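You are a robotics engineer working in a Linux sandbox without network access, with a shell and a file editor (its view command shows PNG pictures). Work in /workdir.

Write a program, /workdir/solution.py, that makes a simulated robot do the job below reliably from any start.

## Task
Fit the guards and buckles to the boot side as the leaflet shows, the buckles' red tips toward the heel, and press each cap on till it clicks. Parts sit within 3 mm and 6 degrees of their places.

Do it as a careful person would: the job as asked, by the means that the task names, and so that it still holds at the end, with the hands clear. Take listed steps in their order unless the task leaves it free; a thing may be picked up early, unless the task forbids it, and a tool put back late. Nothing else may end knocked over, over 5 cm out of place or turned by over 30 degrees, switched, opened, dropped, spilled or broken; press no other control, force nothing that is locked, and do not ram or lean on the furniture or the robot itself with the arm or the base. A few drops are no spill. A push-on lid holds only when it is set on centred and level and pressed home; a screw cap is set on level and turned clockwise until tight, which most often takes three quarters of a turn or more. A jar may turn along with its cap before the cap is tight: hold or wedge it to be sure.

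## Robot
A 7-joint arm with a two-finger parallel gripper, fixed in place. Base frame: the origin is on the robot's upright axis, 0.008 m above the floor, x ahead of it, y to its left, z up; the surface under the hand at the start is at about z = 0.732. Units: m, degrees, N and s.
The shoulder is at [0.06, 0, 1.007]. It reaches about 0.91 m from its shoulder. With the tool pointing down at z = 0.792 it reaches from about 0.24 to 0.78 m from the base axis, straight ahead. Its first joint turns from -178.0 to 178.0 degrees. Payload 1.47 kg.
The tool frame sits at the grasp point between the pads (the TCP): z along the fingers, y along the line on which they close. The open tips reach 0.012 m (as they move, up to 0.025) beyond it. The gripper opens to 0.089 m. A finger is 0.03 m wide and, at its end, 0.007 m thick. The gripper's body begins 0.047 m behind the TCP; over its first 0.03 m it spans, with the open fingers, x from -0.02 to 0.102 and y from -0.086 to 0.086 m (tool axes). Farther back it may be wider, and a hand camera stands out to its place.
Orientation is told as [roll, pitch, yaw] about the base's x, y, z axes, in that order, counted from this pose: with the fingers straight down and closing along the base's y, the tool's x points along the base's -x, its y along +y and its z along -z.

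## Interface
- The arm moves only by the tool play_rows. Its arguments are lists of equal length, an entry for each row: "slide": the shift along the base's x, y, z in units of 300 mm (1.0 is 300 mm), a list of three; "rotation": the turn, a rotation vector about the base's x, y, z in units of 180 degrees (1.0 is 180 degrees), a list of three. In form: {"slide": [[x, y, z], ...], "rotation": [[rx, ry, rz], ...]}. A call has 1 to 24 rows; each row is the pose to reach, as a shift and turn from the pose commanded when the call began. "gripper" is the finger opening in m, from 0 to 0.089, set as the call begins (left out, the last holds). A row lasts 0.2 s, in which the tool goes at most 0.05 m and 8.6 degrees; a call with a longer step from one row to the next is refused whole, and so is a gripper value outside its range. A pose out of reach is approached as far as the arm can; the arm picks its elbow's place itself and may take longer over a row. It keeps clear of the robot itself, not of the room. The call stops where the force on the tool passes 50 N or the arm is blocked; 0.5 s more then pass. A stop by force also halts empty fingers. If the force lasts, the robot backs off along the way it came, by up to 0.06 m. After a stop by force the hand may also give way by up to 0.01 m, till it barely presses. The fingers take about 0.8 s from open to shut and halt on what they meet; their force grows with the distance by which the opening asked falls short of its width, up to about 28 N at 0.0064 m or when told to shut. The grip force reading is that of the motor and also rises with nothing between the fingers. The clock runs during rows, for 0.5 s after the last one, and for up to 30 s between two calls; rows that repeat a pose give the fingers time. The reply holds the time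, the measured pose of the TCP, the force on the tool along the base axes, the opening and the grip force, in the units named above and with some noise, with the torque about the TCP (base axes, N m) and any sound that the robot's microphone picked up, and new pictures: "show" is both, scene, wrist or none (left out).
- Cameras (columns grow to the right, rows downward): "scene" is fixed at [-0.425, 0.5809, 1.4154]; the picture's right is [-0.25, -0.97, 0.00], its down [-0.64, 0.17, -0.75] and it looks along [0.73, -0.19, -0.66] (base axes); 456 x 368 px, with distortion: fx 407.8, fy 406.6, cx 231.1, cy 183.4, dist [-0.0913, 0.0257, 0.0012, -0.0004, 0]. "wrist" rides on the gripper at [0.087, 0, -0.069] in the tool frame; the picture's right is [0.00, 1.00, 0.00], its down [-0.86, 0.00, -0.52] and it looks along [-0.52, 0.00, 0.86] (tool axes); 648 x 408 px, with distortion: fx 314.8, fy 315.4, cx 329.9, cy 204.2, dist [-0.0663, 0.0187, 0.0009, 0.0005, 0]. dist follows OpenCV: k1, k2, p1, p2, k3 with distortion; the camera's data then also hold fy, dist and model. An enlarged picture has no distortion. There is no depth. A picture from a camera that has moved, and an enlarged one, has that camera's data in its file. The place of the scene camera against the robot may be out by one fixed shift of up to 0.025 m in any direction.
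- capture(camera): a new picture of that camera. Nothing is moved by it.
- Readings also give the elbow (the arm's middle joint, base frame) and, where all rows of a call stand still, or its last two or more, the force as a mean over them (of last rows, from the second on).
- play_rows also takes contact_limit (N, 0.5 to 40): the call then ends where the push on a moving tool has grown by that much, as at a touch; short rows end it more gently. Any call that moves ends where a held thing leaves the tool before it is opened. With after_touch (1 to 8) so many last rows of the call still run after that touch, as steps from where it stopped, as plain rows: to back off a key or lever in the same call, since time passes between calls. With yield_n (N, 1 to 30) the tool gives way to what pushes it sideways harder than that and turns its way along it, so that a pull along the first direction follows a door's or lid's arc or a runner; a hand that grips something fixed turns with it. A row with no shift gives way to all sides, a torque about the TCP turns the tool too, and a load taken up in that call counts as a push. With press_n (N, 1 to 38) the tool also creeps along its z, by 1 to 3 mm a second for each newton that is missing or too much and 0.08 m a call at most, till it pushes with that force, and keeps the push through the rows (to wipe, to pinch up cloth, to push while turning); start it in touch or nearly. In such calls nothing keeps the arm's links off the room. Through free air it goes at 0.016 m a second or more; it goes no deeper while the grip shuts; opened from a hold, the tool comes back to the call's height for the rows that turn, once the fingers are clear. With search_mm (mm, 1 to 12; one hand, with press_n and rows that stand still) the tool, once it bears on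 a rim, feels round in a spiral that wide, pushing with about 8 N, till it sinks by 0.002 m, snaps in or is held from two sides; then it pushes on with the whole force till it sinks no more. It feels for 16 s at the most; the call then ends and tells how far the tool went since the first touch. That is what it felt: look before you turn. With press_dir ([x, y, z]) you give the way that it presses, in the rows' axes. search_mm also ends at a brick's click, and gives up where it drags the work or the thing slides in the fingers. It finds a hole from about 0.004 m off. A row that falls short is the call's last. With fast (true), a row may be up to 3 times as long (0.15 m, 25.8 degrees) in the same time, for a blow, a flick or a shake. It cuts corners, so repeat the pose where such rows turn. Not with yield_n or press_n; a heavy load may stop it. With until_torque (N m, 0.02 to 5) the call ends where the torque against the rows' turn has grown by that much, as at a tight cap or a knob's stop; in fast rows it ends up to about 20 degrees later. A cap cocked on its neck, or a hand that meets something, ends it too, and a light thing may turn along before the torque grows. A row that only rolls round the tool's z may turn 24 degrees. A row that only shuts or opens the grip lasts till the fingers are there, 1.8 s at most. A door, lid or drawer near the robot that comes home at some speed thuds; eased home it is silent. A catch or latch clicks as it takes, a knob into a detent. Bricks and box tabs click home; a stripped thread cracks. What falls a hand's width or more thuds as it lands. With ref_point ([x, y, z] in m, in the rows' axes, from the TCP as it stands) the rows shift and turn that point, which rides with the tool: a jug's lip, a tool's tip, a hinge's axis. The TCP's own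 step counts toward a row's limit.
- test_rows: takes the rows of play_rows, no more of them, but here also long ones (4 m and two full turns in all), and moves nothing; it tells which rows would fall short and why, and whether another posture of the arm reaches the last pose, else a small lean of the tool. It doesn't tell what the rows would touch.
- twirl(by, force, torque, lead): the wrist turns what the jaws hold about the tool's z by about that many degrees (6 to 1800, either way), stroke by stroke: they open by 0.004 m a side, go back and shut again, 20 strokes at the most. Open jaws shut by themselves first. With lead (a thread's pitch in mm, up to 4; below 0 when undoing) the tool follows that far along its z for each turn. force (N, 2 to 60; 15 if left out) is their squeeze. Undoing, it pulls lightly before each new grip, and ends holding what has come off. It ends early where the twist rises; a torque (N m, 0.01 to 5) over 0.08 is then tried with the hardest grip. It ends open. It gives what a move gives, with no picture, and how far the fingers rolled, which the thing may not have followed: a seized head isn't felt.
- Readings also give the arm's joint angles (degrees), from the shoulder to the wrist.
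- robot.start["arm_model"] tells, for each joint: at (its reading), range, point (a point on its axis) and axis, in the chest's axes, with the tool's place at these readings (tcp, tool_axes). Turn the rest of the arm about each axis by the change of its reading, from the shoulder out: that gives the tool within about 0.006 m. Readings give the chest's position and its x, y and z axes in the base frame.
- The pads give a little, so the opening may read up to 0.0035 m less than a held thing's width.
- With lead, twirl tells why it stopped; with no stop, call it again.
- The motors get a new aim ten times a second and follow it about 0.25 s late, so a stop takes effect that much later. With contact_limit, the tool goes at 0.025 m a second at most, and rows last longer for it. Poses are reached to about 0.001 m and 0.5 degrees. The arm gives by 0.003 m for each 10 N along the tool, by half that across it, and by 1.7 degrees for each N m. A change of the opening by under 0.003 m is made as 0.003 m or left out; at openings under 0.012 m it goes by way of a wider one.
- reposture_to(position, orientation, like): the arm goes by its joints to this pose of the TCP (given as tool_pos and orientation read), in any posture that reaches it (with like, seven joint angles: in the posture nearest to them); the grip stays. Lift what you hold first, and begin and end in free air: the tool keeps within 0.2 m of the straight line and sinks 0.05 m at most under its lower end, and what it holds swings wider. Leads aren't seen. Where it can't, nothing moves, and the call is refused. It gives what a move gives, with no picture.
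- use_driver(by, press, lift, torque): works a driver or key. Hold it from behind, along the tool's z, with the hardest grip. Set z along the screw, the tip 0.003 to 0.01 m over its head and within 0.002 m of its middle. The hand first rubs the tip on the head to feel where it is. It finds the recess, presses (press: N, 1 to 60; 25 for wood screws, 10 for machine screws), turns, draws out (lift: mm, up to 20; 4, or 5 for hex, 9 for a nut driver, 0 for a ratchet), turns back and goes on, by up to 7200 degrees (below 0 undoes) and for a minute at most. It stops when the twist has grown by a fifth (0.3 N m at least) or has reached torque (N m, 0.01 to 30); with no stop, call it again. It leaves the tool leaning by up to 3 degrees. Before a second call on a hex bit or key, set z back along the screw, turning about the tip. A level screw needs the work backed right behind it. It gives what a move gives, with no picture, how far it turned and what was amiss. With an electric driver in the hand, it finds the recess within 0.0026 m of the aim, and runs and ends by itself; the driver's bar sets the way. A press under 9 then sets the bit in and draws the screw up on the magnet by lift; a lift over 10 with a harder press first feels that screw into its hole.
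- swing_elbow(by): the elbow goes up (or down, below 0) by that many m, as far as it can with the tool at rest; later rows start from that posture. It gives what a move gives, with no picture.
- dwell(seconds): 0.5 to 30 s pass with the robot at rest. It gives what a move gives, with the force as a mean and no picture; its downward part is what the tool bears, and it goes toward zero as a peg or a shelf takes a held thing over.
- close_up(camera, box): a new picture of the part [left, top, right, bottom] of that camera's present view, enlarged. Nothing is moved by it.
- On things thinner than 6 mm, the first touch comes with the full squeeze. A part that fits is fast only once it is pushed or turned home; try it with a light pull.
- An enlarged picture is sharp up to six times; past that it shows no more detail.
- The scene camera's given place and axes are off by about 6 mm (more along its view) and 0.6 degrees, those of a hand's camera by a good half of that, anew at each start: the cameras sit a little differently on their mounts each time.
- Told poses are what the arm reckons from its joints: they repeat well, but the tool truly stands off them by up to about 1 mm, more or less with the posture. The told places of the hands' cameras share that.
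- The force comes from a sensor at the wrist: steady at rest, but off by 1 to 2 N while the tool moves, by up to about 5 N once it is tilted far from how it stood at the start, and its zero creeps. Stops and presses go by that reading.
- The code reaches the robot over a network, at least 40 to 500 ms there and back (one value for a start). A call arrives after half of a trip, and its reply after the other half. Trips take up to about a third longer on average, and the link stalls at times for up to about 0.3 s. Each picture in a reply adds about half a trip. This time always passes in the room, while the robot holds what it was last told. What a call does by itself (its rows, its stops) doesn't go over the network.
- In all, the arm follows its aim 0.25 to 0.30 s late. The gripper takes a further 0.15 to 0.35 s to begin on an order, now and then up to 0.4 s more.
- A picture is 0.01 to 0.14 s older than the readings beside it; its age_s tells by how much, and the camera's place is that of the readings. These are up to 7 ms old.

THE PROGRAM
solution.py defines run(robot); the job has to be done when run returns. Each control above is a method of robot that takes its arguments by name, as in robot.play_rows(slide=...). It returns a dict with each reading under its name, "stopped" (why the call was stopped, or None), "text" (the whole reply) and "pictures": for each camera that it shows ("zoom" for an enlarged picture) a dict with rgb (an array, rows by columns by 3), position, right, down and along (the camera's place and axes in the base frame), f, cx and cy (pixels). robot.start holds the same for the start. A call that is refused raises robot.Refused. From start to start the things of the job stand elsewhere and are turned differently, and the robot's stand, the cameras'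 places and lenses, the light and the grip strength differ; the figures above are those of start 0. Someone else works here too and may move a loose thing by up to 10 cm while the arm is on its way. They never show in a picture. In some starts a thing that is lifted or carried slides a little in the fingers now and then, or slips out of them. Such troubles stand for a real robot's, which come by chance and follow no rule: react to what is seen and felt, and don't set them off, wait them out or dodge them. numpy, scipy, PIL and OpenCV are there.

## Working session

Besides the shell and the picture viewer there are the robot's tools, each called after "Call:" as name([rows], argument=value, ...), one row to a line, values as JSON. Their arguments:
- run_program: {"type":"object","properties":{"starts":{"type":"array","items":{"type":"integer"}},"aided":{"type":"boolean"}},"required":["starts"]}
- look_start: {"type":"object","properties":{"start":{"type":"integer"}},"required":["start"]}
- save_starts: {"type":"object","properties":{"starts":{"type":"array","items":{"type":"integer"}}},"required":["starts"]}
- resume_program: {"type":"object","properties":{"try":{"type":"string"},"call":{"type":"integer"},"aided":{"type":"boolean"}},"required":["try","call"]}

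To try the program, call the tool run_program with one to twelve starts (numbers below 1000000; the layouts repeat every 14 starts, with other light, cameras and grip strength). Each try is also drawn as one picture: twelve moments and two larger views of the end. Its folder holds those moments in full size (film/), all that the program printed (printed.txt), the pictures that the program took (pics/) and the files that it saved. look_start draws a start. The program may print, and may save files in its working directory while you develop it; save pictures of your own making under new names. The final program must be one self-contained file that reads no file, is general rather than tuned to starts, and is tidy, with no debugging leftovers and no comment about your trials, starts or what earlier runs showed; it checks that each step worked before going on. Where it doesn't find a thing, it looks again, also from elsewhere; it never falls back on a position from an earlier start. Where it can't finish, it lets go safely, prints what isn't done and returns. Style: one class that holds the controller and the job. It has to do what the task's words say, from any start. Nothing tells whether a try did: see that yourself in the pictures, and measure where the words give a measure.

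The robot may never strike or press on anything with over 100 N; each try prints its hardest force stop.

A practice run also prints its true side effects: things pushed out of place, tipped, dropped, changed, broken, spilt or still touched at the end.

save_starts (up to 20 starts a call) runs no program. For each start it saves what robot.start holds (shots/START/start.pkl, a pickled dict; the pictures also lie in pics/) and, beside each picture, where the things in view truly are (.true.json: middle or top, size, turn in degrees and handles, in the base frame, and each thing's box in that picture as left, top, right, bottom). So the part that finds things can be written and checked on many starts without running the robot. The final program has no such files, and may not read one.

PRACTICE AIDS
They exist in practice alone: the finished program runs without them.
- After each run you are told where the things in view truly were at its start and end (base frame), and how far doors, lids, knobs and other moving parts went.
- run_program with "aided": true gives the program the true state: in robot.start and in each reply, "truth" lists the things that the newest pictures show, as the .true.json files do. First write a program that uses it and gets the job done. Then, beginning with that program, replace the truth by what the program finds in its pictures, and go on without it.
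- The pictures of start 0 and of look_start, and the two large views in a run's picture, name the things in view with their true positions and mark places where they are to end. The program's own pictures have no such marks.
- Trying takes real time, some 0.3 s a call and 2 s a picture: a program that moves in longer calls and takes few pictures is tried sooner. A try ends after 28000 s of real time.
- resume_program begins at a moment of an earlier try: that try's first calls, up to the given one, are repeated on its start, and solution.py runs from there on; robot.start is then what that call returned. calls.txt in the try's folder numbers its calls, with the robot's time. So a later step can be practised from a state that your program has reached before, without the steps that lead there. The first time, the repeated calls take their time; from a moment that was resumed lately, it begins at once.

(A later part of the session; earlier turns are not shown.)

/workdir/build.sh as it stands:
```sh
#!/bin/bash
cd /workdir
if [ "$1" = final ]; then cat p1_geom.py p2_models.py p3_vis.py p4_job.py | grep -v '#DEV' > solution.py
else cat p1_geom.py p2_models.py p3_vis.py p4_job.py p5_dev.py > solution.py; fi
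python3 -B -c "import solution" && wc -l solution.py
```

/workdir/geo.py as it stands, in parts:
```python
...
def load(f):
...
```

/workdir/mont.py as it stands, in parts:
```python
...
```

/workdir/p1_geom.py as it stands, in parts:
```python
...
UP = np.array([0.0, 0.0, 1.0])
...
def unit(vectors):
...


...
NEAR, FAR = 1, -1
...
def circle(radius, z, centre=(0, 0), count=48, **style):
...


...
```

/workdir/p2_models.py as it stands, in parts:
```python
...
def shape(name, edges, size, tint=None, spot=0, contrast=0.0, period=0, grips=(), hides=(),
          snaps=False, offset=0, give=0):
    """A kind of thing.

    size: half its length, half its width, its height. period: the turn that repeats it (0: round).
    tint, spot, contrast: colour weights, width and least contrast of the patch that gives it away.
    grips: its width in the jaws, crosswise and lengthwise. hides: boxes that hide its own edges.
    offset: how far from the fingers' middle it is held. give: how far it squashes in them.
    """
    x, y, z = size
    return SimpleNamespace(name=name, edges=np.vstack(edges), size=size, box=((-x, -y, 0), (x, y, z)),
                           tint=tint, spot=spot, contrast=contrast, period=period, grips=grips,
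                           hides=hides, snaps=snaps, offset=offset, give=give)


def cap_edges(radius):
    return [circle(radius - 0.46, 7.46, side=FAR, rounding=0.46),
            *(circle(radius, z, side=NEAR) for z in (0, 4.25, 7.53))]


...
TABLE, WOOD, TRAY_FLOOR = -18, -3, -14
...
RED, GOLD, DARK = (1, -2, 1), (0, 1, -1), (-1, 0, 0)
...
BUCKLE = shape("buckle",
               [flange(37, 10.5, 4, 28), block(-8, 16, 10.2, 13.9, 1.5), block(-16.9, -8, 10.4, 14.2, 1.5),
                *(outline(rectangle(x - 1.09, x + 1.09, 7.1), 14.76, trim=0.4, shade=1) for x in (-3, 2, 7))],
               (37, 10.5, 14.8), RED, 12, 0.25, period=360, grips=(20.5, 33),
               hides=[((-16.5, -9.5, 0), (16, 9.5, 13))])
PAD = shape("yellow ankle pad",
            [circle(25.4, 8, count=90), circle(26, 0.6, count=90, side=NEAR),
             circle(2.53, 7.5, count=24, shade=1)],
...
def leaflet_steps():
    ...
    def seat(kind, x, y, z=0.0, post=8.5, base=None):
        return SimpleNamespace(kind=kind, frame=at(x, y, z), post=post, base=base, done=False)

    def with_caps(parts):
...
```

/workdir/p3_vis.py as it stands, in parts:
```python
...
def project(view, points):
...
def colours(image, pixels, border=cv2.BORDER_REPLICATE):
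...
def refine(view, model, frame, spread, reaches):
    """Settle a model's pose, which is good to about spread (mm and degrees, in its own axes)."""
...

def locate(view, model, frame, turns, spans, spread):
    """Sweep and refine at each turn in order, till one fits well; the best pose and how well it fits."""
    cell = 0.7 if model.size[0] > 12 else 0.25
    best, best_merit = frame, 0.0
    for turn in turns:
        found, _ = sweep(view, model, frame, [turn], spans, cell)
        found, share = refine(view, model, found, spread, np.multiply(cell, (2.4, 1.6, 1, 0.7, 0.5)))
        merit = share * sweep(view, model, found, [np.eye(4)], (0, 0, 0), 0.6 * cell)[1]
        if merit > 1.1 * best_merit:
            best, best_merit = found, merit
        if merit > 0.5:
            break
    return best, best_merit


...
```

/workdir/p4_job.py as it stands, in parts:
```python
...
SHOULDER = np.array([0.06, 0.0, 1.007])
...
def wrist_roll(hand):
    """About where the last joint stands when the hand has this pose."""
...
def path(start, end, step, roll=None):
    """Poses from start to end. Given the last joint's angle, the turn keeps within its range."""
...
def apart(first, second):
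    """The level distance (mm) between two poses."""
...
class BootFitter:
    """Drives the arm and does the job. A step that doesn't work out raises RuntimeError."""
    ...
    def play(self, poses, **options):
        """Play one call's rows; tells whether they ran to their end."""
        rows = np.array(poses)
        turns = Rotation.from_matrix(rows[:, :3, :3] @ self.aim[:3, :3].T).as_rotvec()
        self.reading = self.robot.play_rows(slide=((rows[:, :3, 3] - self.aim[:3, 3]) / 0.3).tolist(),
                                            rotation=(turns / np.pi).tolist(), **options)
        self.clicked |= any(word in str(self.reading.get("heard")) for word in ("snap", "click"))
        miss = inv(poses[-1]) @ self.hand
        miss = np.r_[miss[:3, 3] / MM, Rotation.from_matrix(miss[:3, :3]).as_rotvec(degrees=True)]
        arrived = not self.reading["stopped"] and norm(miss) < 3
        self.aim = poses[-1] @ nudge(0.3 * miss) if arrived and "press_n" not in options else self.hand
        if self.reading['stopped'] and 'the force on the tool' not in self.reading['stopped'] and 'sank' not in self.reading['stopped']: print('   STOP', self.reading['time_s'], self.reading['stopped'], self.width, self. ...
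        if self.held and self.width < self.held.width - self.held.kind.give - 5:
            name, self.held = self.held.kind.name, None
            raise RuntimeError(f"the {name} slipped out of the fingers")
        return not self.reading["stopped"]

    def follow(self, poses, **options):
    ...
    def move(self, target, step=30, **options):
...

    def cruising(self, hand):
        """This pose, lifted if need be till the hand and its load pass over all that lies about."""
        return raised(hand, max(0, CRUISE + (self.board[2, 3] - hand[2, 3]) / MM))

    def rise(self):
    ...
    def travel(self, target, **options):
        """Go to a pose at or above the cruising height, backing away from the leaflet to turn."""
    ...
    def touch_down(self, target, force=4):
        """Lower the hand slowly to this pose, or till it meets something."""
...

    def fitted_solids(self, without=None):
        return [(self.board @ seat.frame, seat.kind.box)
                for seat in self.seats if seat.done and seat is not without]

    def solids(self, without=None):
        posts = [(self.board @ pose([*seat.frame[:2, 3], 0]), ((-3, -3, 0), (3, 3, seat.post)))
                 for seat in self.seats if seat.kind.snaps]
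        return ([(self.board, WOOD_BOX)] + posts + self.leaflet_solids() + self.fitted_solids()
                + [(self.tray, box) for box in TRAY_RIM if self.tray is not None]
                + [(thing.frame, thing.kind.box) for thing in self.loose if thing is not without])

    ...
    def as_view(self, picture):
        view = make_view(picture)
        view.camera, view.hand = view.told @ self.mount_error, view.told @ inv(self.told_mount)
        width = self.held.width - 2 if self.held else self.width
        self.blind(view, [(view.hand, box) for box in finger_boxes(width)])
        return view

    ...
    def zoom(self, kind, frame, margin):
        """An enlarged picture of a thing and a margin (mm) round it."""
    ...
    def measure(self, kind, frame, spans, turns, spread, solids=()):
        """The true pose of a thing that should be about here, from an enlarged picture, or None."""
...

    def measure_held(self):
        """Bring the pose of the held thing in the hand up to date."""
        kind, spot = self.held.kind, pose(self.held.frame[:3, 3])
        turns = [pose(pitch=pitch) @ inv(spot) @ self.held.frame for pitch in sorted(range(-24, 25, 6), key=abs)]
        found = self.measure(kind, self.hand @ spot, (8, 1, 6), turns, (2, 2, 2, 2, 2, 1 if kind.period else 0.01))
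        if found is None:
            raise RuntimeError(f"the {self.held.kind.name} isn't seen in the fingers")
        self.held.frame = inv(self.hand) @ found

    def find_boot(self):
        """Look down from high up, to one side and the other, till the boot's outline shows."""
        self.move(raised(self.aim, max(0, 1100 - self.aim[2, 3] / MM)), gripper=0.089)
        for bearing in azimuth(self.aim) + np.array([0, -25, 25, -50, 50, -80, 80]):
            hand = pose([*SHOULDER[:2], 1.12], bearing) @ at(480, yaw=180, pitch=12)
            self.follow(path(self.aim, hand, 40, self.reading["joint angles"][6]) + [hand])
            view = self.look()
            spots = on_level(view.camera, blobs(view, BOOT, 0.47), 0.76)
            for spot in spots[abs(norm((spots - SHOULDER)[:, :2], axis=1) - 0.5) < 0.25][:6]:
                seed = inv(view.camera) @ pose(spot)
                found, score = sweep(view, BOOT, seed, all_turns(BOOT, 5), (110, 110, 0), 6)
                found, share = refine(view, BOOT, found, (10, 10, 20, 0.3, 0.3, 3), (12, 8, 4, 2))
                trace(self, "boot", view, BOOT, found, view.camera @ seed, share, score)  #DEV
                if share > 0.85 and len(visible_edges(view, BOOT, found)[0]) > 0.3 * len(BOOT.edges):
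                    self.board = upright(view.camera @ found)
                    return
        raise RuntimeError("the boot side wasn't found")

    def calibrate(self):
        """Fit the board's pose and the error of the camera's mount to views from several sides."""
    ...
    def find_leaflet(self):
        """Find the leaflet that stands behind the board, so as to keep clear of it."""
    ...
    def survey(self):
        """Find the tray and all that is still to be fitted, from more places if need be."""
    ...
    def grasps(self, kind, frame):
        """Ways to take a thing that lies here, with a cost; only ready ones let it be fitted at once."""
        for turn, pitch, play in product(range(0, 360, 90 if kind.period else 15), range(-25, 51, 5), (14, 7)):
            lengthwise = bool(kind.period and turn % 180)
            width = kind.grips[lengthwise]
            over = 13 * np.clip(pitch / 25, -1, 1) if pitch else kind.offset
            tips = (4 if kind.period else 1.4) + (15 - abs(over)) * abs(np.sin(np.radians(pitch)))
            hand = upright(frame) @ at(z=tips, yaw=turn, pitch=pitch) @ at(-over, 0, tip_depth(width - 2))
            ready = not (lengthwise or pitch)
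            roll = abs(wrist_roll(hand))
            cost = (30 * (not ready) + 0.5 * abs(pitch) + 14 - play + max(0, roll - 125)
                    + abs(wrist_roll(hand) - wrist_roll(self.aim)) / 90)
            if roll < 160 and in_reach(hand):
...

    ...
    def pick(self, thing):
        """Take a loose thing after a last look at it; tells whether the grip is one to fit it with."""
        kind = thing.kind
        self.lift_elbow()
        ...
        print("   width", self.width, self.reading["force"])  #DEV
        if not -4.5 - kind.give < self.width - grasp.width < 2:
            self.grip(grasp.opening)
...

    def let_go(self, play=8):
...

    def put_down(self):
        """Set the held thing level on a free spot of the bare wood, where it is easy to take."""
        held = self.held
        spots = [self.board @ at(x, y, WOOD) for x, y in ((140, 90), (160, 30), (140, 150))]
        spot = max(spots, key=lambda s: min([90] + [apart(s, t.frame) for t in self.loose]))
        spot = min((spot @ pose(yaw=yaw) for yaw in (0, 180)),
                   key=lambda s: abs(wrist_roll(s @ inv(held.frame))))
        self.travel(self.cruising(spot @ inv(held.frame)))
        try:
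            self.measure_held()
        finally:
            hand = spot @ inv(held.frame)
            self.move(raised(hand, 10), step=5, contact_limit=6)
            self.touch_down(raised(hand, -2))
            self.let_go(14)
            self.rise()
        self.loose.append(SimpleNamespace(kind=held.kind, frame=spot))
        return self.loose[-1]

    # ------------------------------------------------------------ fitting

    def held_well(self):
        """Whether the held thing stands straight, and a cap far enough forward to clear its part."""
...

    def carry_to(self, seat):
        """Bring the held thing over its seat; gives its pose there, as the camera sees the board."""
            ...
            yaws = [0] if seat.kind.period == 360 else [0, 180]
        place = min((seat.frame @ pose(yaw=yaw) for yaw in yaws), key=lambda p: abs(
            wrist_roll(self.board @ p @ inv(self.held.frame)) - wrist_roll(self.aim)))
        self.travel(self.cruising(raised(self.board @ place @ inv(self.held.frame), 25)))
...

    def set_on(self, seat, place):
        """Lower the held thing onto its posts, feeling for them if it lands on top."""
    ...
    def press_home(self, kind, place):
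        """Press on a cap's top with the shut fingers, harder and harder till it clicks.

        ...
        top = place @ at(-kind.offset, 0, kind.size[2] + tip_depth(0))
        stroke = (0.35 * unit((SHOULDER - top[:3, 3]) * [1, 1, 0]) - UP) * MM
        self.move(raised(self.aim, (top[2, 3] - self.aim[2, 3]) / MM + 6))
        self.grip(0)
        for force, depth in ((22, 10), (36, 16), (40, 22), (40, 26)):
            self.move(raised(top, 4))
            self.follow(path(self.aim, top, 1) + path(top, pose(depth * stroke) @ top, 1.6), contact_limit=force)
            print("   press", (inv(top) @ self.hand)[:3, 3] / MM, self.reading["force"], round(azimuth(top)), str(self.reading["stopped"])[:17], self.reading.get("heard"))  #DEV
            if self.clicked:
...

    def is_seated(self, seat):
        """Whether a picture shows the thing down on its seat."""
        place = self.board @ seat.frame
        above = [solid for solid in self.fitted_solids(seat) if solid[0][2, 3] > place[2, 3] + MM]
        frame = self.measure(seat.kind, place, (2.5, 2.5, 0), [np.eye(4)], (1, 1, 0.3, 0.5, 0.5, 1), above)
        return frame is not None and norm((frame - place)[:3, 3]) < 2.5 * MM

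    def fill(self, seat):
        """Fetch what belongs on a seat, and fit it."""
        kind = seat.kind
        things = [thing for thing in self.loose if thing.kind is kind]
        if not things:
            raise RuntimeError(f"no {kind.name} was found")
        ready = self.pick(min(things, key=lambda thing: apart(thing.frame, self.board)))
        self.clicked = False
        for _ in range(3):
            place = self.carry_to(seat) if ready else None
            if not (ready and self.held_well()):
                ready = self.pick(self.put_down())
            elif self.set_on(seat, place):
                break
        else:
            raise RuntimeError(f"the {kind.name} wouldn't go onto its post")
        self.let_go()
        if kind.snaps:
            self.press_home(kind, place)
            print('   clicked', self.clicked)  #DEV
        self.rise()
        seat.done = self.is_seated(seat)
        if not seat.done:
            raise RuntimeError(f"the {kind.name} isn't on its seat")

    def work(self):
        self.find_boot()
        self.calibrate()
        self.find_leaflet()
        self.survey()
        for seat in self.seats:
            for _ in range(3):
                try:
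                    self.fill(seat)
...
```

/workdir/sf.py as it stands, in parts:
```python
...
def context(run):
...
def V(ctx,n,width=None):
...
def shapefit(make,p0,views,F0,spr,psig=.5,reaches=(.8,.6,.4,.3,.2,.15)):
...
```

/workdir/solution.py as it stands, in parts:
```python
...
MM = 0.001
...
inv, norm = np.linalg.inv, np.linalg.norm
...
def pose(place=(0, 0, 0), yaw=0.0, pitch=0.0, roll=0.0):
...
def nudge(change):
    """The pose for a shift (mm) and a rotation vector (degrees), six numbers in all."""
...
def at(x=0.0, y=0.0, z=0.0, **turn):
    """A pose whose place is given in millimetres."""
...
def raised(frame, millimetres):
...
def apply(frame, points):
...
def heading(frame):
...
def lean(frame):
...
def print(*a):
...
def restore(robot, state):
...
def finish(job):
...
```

View /workdir/m.png

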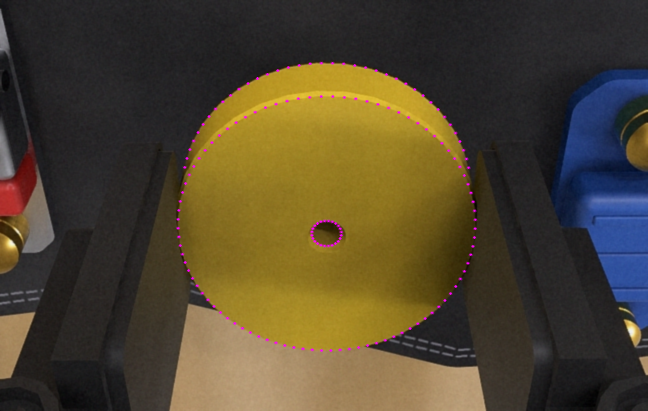

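```bash
cd /workdir && python3 - <<'E'
def sub(s,a,b):
    assert s.count(a)==1,(s.count(a),a)
    return s.replace(a,b)
def between(s,a,b,new):
    i=s.index(a); j=s.index(b,i) if b else len(s)
    return s[:i]+new+s[j:]
open('ed.py','w').write('''def sub(s,a,b):
    assert s.count(a)==1,(s.count(a),a)
    return s.replace(a,b)
def between(s,a,b,new):
    i=s.index(a); j=s.index(b,i) if b else len(s)
    return s[:i]+new+s[j:]
''')
s=open('p2_models.py').read()
s=sub(s,"offset=0, give=0)","offset=0, soft=False)"); s=sub(s,"give=give","soft=soft"); s=sub(s,"give=7","soft=True")
s=sub(s,"give: how far it squashes in them.","soft: it squashes in them.")
s=sub(s,"def cap_edges",'''def squashed(kind, width):
    """A soft thing as it looks between jaws that stand this far apart."""
    edges = kind.edges.copy()
    edges[:, [1, 4]] *= width / kind.grips[0]
    return SimpleNamespace(**{**vars(kind), "edges": edges})


def cap_edges''')
open('p2_models.py','w').write(s)
s=open('p3_vis.py').read()
s=sub(s,"def locate(",'''def by_red_tip(view, frame):
    """A buckle's pose, turned round if its red tip shows at the other end."""
    ends = project(view, apply(frame, np.array([[[-12.5, 0, 14], [12.5, 0, 14]]]) * MM))
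    tip, tail = np.log(colours(view.rgb, ends)[0] + 12) @ RED
    return frame @ pose(yaw=180) if tail > tip + 0.25 else frame


def locate(''')
s=sub(s,"        found, share = refine(view, model, found, spread, np.multiply","        if model is BUCKLE:\n            found = by_red_tip(view, found)\n        found, share = refine(view, model, found, spread, np.multiply")
open('p3_vis.py','w').write(s)
s=open('p4_job.py').read()
s=between(s,'        arrived = not self.reading["stopped"]','        if self.reading[\'stopped\'] and','''        if self.reading["stopped"] or "press_n" in options:
            self.aim = self.hand
        elif norm(miss) < 2:
            self.aim = poses[-1] @ nudge(0.3 * miss)
        else:
            self.reading = self.robot.dwell(seconds=1)
            print("   dwell", miss, (inv(poses[-1]) @ self.hand)[:3, 3] / MM)  #DEV
            self.aim = self.hand
''')
s=sub(s,"if self.held and self.width < self.held.width - self.held.kind.give - 5:","if self.held and not self.held.kind.soft and self.width < self.held.width - 5:")
s=sub(s,"if not -4.5 - kind.give < self.width - grasp.width < 2:","if not (kind.soft or -4.5 < self.width - grasp.width < 2):")
s=sub(s,"width = self.held.width - 2 if self.held else self.width","width = self.width - 2 * bool(self.held)")
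s=between(s,"    def measure_held","    def find_boot",'''    def measure_held(self):
        """Bring the pose of the held thing in the hand up to date."""
        kind, spot = self.held.kind, pose(self.held.frame[:3, 3])
        turns = [pose(pitch=pitch) @ inv(spot) @ self.held.frame for pitch in sorted(range(-48, 49, 6), key=abs)]
        found = self.measure(squashed(kind, self.width) if kind.soft else kind, self.hand @ spot,
                             (8, 1, 6), turns, (2, 2, 2, 2, 2, 1 if kind.period else 0.01))
        if found is None:
            raise RuntimeError(f"the {kind.name} isn't seen in the fingers")
        self.held.frame = inv(self.hand) @ found
        print("   held", self.held.frame[:3, 3] / MM, round(lean(self.held.frame), 1), self.width)  #DEV

''')
s=between(s,"    def put_down","    # ------------------------------------------------------------ fitting",'''    def put_down(self):
        """Set the held thing level on a free spot of the bare wood, where it is easy to take."""
        held = self.held
        spots = [self.board @ at(x, y, WOOD) for x, y in ((140, 90), (160, 30), (140, 150))]
        spot = max(spots, key=lambda s: min([90] + [apart(s, t.frame) for t in self.loose]))
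        spot = min((spot @ pose(yaw=yaw) for yaw in (0, 180)),
                   key=lambda s: abs(wrist_roll(s @ inv(held.frame))))
        self.travel(self.cruising(spot @ inv(held.frame)))
        with suppress(RuntimeError):
            self.measure_held()
        hand = spot @ inv(held.frame)
        self.move(raised(hand, 10), step=5, contact_limit=6)
        self.touch_down(raised(hand, -2))
        self.let_go(14)
        self.rise()
        self.loose.append(SimpleNamespace(kind=held.kind, frame=spot))
        return self.loose[-1]

''')
s=between(s,"    def is_seated",None,'''    def is_seated(self, seat):
        """Whether a picture, from the toe's side or the heel's, shows the thing down on its seat."""
        place = self.board @ seat.frame
        above = [solid for solid in self.fitted_solids() if solid[0][2, 3] > place[2, 3] + MM]
        hands = [self.cruising(place @ at(z=50, yaw=yaw)) for yaw in (0, 180)]
        for hand in sorted(hands, key=self.roll_to):
            self.travel(hand, gripper=(seat.kind.grips[0] + 14) * MM)
            frame = self.measure(seat.kind, place, (2.5, 2.5, 0), [pose()], (1, 1, 0.3, 0.5, 0.5, 1), above)
            if frame is not None and apart(frame, place) < 2.5 and abs(heading(inv(place) @ frame)) < 5:
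                return True
        return False

    def fill(self, seat):
        """Fetch what belongs on a seat, and fit it."""
        kind = seat.kind
        if seat.base and not self.is_seated(seat.base):
            seat.base.done = False
            raise RuntimeError(f"the {seat.base.kind.name} has left its seat")
        things = [thing for thing in self.loose if thing.kind is kind]
        if not things:
            raise RuntimeError(f"no {kind.name} was found")
        ready = self.pick(min(things, key=lambda thing: apart(thing.frame, self.board)))
        self.clicked = False
        for _ in range(5):
            place = self.carry_to(seat) if ready else None
            if not (ready and self.held_well()):
                ready = self.pick(self.put_down())
            elif self.set_on(seat, place):
                break
        else:
            raise RuntimeError(f"the {kind.name} wouldn't go onto its post")
        self.let_go()
        if kind.snaps:
            self.press_home(kind, place)
        seat.done, seat.clicked = self.is_seated(seat), self.clicked
        if not seat.done:
            raise RuntimeError(f"the {kind.name} isn't on its seat")

    def assemble(self):
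        """Fill the seats in order; after a mishap, free the hand and take stock afresh."""
        while seat := next((seat for seat in self.seats if not seat.done), None):
            try:
                self.fill(seat)
            except RuntimeError as trouble:
                seat.mishaps += 1
                if seat.mishaps > 4:
                    raise
                print(f"{trouble}; looking again")
                self.free_hand()
                self.survey()

    def free_hand(self):
        with suppress(RuntimeError):
            if self.held:
                self.put_down()

    def work(self):
        try:
            self.find_boot()
            self.calibrate()
            self.find_leaflet()
            self.survey()
            self.assemble()
        except (RuntimeError, self.robot.Refused) as trouble:
            print(f"stopping: {trouble}")
            self.free_hand()
        self.move(raised(self.aim, 60))
        for seat in self.seats:
            x, y = seat.frame[:2, 3] / MM
            if not seat.done:
                print(f"not done: the {seat.kind.name} at ({x:.0f}, {y:.0f}) mm from the ankle")
            elif seat.kind.snaps and not seat.clicked:
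                print(f"no click: the {seat.kind.name} at ({x:.0f}, {y:.0f}) mm from the ankle")


def run(robot):
    BootFitter(robot).work()
''')
s=sub(s,"    def cruising(self",'''    def roll_to(self, hand):
        return abs(wrist_roll(hand) - wrist_roll(self.aim))

    def cruising(self''')
s=sub(s,'''            cost = (30 * (not ready) + 0.5 * abs(pitch) + 14 - play + max(0, roll - 125)
                    + abs(wrist_roll(hand) - wrist_roll(self.aim)) / 90)''','''            cost = 30 * (not ready) + 0.5 * abs(pitch) - play + max(0, roll - 125) + self.roll_to(hand) / 90''')
s=sub(s,'''        place = min((seat.frame @ pose(yaw=yaw) for yaw in yaws), key=lambda p: abs(
            wrist_roll(self.board @ p @ inv(self.held.frame)) - wrist_roll(self.aim)))''','''        place = min((seat.frame @ pose(yaw=yaw) for yaw in yaws),
                    key=lambda p: self.roll_to(self.board @ p @ inv(self.held.frame)))''')
s=between(s,"    def fitted_solids","    def solids",'''    def fitted_solids(self):
        return [(self.board @ seat.frame, seat.kind.box) for seat in self.seats if seat.done]

''')
s=sub(s,"        self.move(raised(top, 4))\n        self.move(self.cruising(raised(top, 25)), gripper=0.027)\n","        self.move(raised(top, 10))\n")
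open('p4_job.py','w').write(s)
s=open('p2_models.py').read()
s=sub(s,"post=post, base=base, done=False)","post=post, base=base,\n                               done=False, clicked=False, mishaps=0)")
open('p2_models.py','w').write(s)
E
cat > resume.sh <<'E'
#!/bin/bash
# resume.sh RUNDIR CALL [python statements]
cd /workdir && ./build.sh && python3 - "$@" <<'P'
import sys,pickle,base64
S=pickle.load(open(f'runs/{sys.argv[1]}/states.pkl','rb'))[int(sys.argv[2])]
body=sys.argv[3] if len(sys.argv)>3 else 'job.assemble()'
body='\n'.join('        '+l for l in body.split('\n'))
open('solution.py','a').write(f'''
def run(robot):
    import base64
    job = restore(robot, pickle.loads(base64.b64decode({base64.b64encode(pickle.dumps(S))!r})))
    try:
{body}
    finally:
        finish(job)
''')
P
E
chmod +x resume.sh; ./resume.sh 016_start7 346
```

```text
1057 solution.py
```

Call:
resume_program(try="016_start7", call=346)

```text
start 7: the program ran to its end; ended at 604 s after 80 calls; force stops 0; side effects: none; picture: runs/017_start7/film.png
truly, at the start (base frame, m): blue heel guard middle [0.123, 0.552, 0.751], turned 168.0 degrees; white toe slider middle [0.18, 0.442, 0.751], turned 117.0 degrees; lever buckle middle [0.289, 0.612, 0.752], turned -98.0 degrees; lever buckle middle [0.205, 0.688, 0.752], turned -59.0 degrees; lever buckle middle [0.318, 0.497, 0.752], turned -83.0 degrees; yellow ankle pad middle [0.689, 0.284, 0.748], turned -35.0 degrees; grey ankle disc middle [0.874, 0.239, 0.749], turned -79.0 degrees; brass rivet cap middle [0.569, 0.067, 0.754], turned -63.0 degrees; brass rivet cap middle [0.588, 0.029, 0.754], turned -63.0 degrees; brass rivet cap middle [0.607, -0.01, 0.754], turned -63.0 degrees; brass rivet cap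 middle [0.646, 0.009, 0.754], turned -63.0 degrees; red ankle cap middle [0.665, 0.067, 0.754], turned -63.0 degrees
truly, at the end (base frame, m): blue heel guard middle [0.328, 0.332, 0.769], turned 134.0 degrees; white toe slider middle [0.443, 0.21, 0.769], turned 134.0 degrees; lever buckle middle [0.479, 0.436, 0.77], turned -46.0 degrees; lever buckle middle [0.444, 0.402, 0.77], turned -46.0 degrees; lever buckle middle [0.514, 0.468, 0.77], turned -47.0 degrees; yellow ankle pad middle [0.398, 0.35, 0.766], turned -35.0 degrees; grey ankle disc middle [0.399, 0.35, 0.775], turned -169.0 degrees; brass rivet cap middle [0.347, 0.312, 0.771], turned -166.0 degrees; brass rivet cap middle [0.46, 0.455, 0.771], turned 71.0 degrees; brass rivet cap middle [0.425, 0.422, 0.771], turned 31.0 degrees; brass rivet cap middle [0.494, 0.489, 0.771], turned -33.0 degrees; brass rivet cap middle [0.498, 0.415, 0.771], turned 147.0 degrees; brass rivet cap middle [0.464, 0.382, 0.771], turned 161.0 degrees; brass rivet cap middle [0.309, 0.351, 0.771], turned -168.0 degrees; brass rivet cap middle [0.533, 0.448, 0.771], turned 12.0 degrees; red ankle cap middle [0.398, 0.35, 0.786], turned 33.0 degrees
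```

```bash
cd /workdir && cut -c1-170 runs/017_start7/log.txt | sed 's/share 0.00 //'
```

```text
== call 1 seat 15 yellow ankle pad 486.0
pick yellow ankle pad 486.0 [179.98  -0.06   0.01] 66 True -13.8
  [0] measure yellow ankle pad: at [249.3 164.1 -17.2] -0.0 d [ 0.2 -0.5  0.7] [ 0.4  0.9 -0. ] score 0.64 n 150
   down [-0.03 -0.23  0.05] [14.6, 59.9, 17.4, 60.0, -17.2, 62.3, 78.1] None
   width 43.49999999999999 [0.0, -0.2, 3.1]
  [1] measure yellow ankle pad: at [ 1.  -0.5 36.4] -180.0 d [-1.   0.2  0.1] [-0.   0.9  0. ] score 0.72 n 139
   held [ -1.35   0.22 -25.53] 0.9 44.4
  [2] board boot side: at [-0.4 -0.2 -0. ] -0.0 d [-0.4 -0.2 -0. ] [ 0. -0. -0.] share 1.00 score 0.00 n 87
   in [-0.19 -0.04 24.13] [0.5, -0.7, 0.3] [19.4, 18.1, 26.9, 124.2, -11.1, 39.8, 99.9] stopped in row 6: the force on the tool 
   search [-1.35  0.4   1.13] [0.5, -0.6, 0.6] it sank and bears again, or is h
  [3] measure yellow ankle pad: at [ 0.8 -0.5  1.4] -180.0 d [ 0.2 -0.1  0.2] [-0.1  0.9 -0. ] score 0.66 n 139
   held [ -1.12   0.1  -25.3 ] 1.8 44.4
   seated [-1.12  0.28  1.36]
  [4] measure yellow ankle pad: at [ 1.1 -0.3  2.1] -0.0 d [ 1.1 -0.3  2.1] [ 0.   0.2 -0. ] score 0.58 n 150
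== call 18 seat 16 grey ankle disc 512.0
  [5] measure yellow ankle pad: at [ 1.2 -0.3  2.2] -0.0 d [ 1.2 -0.3  2.2] [ 0.   0.2 -0. ] score 0.60 n 150
pick grey ankle disc 513.4 [-90.08  49.99  -0.1 ] 70 False 44.3
  [6] measure grey ankle disc: at [408.7 266.8 -18.3] 0.0 d [-0.3 -0.5 -0.3] [0.2 0.1 0. ] score 0.59 n 114
   down [-0.61  0.74  0.45] [-10.5, 89.1, 58.1, 47.3, -39.9, 20.4, -32.9] None
   width 54.9 [-1.3, -0.4, 0.4]
  [7] measure grey ankle disc: at [141.1  89.3  34.1] -179.9 d [-0.1  0.3 -0.3] [ 0.1  0.1 -0. ] score 0.94 n 82
   held [ 15.9    0.33 -24.65] 49.8 54.9
   elbow [106.4, 33.2, -78.7, 110.6, 35.7, 66.8, 60.2] [41.5, 9.6, -2.5, 112.7, 0.3, 57.5, 85.3]
pick grey ankle disc 541.9 [180.    -0.06   0.01] 70 True -13.9
  [8] measure grey ankle disc: at [139.8  90.6  -3.2] -180.0 d [ 0.2 -0.6 -0.2] [-0.1 -0.   0. ] score 0.91 n 150
   down [ 0.14  0.18 -0.29] [35.0, 36.1, -3.7, 98.1, 3.2, 46.2, 76.1] None
   width 55.199999999999996 [0.4, -0.4, 0.4]
  [9] measure grey ankle disc: at [-0.4 -0.4 38.4] -179.9 d [ 0.1  0.  -0.2] [0.1 0.1 0. ] score 0.89 n 132
   held [  0.06   0.01 -23.41] 0.3 55.199999999999996
  [10] board boot side: at [-0.3 -0.1 -0. ] -0.0 d [-0.3 -0.1 -0. ] [-0. -0. -0.] share 1.00 score 0.00 n 66
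   in [ 0.29 -0.51 -0.32] [0.2, -0.4, 0.7] [46.4, 18.8, -0.5, 124.1, 0.5, 37.3, 91.8] None
  [11] measure grey ankle disc: at [-0.3  0.1  7.8] -179.9 d [-0.2  0.3  0.2] [-0.1 -0.1  0. ] score 0.76 n 132
   held [ -0.15   0.31 -23.25] 0.3 55.199999999999996
   seated [ 0.08 -0.21 -0.16]
  [12] measure grey ankle disc: at [-0.1  0.2  7.5] 0.0 d [-0.1  0.2 -0.5] [0. 0. 0.] score 0.84 n 150
== call 50 seat 17 red cap 562.3
  [13] measure grey ankle disc: at [-0.2  0.1  7.9] 0.0 d [-0.2  0.1 -0.1] [0.1 0.  0. ] score 0.85 n 150
pick red cap 563.8 [-105.     -0.03   -0.06] 34 True -12.7
  [14] measure red cap: at [388.9  -2.9 -14.1] -0.0 d [-0.8 -0.5 -0.5] [0.2 0.2 0. ] score 0.91 n 92
   down [-0.25 -0.23  0.06] [5.5, 40.1, 0.9, 92.5, -0.7, 47.5, -21.8] None
   width 20.099999999999998 [0.0, -0.3, 0.6]
  [15] measure red cap: at [ 0.2  0.1 43.1] -0.2 d [0.4 0.4 0.1] [-0.  -0.2 -0. ] score 0.73 n 65
   held [  0.52   0.39 -26.46] 0.1 19.5
  [16] board boot side: at [-0.1  0.   0.2] -0.0 d [-0.1  0.   0.2] [-0. -0. -0.] share 1.00 score 0.00 n 123
   in [-0.24  0.28  1.45] [0.0, -0.4, 0.7] [18.2, 19.0, 28.4, 123.8, -14.0, 40.2, -77.8] None
  [17] measure red cap: at [-0.2  0.4 19.9] 0.2 d [ 0.1  0.1 -0.2] [0.  0.2 0. ] score 0.77 n 64
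   held [  0.58   0.54 -26.67] 0.1 19.5
   seated [-0.18  0.43  1.24]
   dwell [ 0.17  3.91 10.33  0.6  -0.12 -0.27] [ 0.17  3.91 10.33]
   press [0.3  0.41 0.33] [-0.8, -2.5, 17.6] 46 None None
   dwell [ 0.44  0.27 -3.57 -0.    0.28  0.13] [ 0.37  0.2  -3.57]
   dwell [ 0.32  5.37 14.93  1.1  -0.22  0.13] [ 0.32  5.37 14.93]
   press [ 0.52 -0.22 -1.07] [-0.4, -2.8, 35.5] 46 None None
   dwell [  0.65  -0.08 -10.77  -0.1    0.18  -0.07] [  0.65  -0.22 -10.87]
   dwell [-1.03 -9.36 -9.73 -1.5  -0.    0.  ] [-1.24 -9.44 -9.73]
  [18] measure red cap: at [ 0.   0.4 19.1] -0.0 d [0.  0.4 0.6] [ 0.   0.1 -0. ] score 0.86 n 92
DONE xxxxxxxxxxxxxxxxxx
```

View /workdir/runs/017_start7/tiles0.jpg

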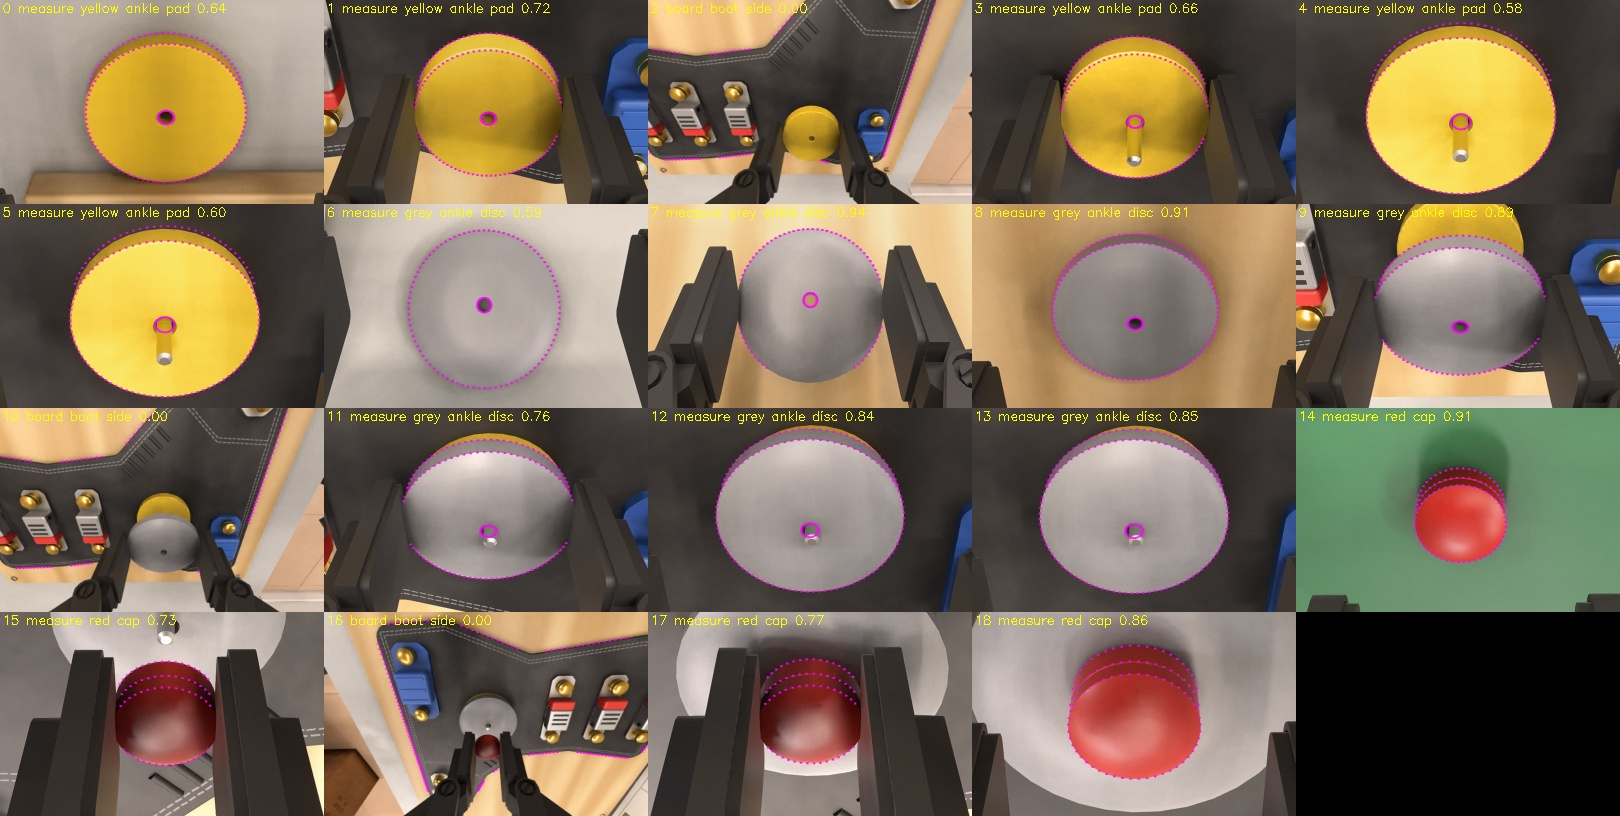

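```bash
cd /workdir && ls runs/017_start7/pics/*.png | head -8 | xargs -n1 basename | tr '\n' ' '; cat > t.py <<'E'
exec(open('sf.py').read())
ctx=context('017_start7'); B=ST['board']
ns=[int(f.split('/')[-1][:3]) for f in sorted(glob.glob(ctx[0]+'/pics/*zoom.png'))]
def make(p):
    r,h,r0,h0,hr,hz=p
    return shape("pad",[circle(r,h,count=90),circle(r,h0,count=90,side=NEAR),circle(hr,hz,count=24,shade=1)],(26,26,8),grips=(52,))
vs=[V(ctx,ns[0],64),V(ctx,ns[3],64)]
F=[inv(vs[0].camera)@B@at(249,164.5,-18),inv(vs[1].camera)@B]
for v,f in zip(vs,F):
    p,Fs=shapefit(make,[26,7.4,26,.6,2.53,7.4],[v],[f],(1,1,.02,.02,.02,.01),psig=1,reaches=(2,1.5,1,.6,.4,.3))
    print((inv(B)@v.camera@Fs[0])[:3,3]/MM)
P=make([26,7.4,26,.6,2.53,7.4])
for v,f in zip(vs,F):
    f,m=locate(v,P,f,[pose()],(3,3,0),(2,2,.3,.5,.5,2)); print((inv(B)@v.camera@f)[:3,3]/MM,lean(inv(B)@v.camera@f),m)
for n in ns[1:3]:
    v=V(ctx,n,42); f,m=locate(v,squashed(P,44.4),inv(v.camera)@v.hand@at(0,0,-25),[pose()],(8,1,6),(2,2,2,2,2,.01)); print((inv(v.hand)@v.camera@f)[:3,3]/MM,(inv(B)@v.camera@f)[:3,3]/MM,lean(inv(B)@v.camera@f),m)
E
python3 t.py
```

```text
388_zoom.png 389_wrist.png 391_zoom.png 398_zoom.png 399_wrist.png 403_zoom.png 407_zoom.png 409_zoom.png Traceback (most recent call last):
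  File "/workdir/t.py", line 10, in <module>
    p,Fs=shapefit(make,[26,7.4,26,.6,2.53,7.4],[v],[f],(1,1,.02,.02,.02,.01),psig=1,reaches=(2,1.5,1,.6,.4,.3))
         ~~~~~~~~^^^^^^^^^^^^^^^^^^^^^^^^^^^^^^^^^^^^^^^^^^^^^^^^^^^^^^^^^^^^^^^^^^^^^^^^^^^^^^^^^^^^^^^^^^^^^^
  File "<string>", line 29, in shapefit
AttributeError: 'NoneType' object has no attribute 'points'
```

```bash
cd /workdir && sed -i "s#/pics/\*zoom.png'))\]#/pics/*zoom.png'))][1:]#" t.py && python3 t.py
```

```text
shape [25.87  7.55 26.    0.57  2.54  7.45]
[248.68 164.27 -18.  ]
shape [25.99  7.49 26.    0.45  3.27  8.03]
[-0.76 -0.33  0.  ]
[248.3  164.28 -18.49] 0.08865436351480831 0.9415218655268351
[-0.74 -0.33  0.08] 0.056952542711712635 0.7989341036478679
[ -0.36   0.11 -25.03] [ 0.86 -0.51 36.41] 0.9132875026857 0.7828472365032543
[ -0.54   0.1  -24.78] [ 0.66 -0.46  1.36] 0.8269435617020133 0.7052032649517059
```

```bash
cd /workdir && python3 - <<'E'
from ed import *
s=open('p2_models.py').read()
s=sub(s,"circle(25.4, 8, count=90), circle(26, 0.6, count=90, side=NEAR)","circle(25.95, 7.5, count=90), circle(25.95, 0.5, count=90, side=NEAR)")
open('p2_models.py','w').write(s)
s=open('p4_job.py').read()
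s=between(s,'        if self.reading["stopped"] or "press_n" in options:','        if self.reading[\'stopped\'] and','''        if self.reading["stopped"] or "press_n" in options:
            self.aim = self.hand
        elif "contact_limit" in options:
            self.aim = poses[-1]
        elif norm(miss) < 2:
            self.aim = poses[-1] @ nudge(0.3 * miss)
        else:
            self.reading = self.robot.dwell(seconds=1)
            print("   dwell", miss, (inv(poses[-1]) @ self.hand)[:3, 3] / MM, self.reading["joint angles"])  #DEV
            self.aim = self.hand
''')
s=between(s,"        for force, depth in","            print(\"   press\"",'''        for force in (24, 38, 40, 40):
            self.move(raised(top, 4))
            self.follow(path(self.aim, top, 1) + path(top, pose(stroke) @ top, 2), contact_limit=force)
''')
s=sub(s,"stroke = (0.35 * unit((SHOULDER - top[:3, 3]) * [1, 1, 0]) - UP) * MM","stroke = 30 * MM * (0.4 * unit((SHOULDER - top[:3, 3]) * [1, 1, 0]) - UP)")
open('p4_job.py','w').write(s)
E
./build.sh
cat > sum.sh <<'E'
#!/bin/bash
for d in $(ls -d runs/$1_start* | sort -t t -k3 -n); do echo "#### $d $(tail -1 $d/log.txt)"; grep -h "STOP\|looking again\|clicked False\|stopping\|not done\|no click\|^survey.*\['" $d/log.txt | sed 's/; the commanded pose is now the measured one//; s/stopped in row/row/' | cut -c1-150; done
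E
chmod +x sum.sh
```

```text
1059 solution.py
```

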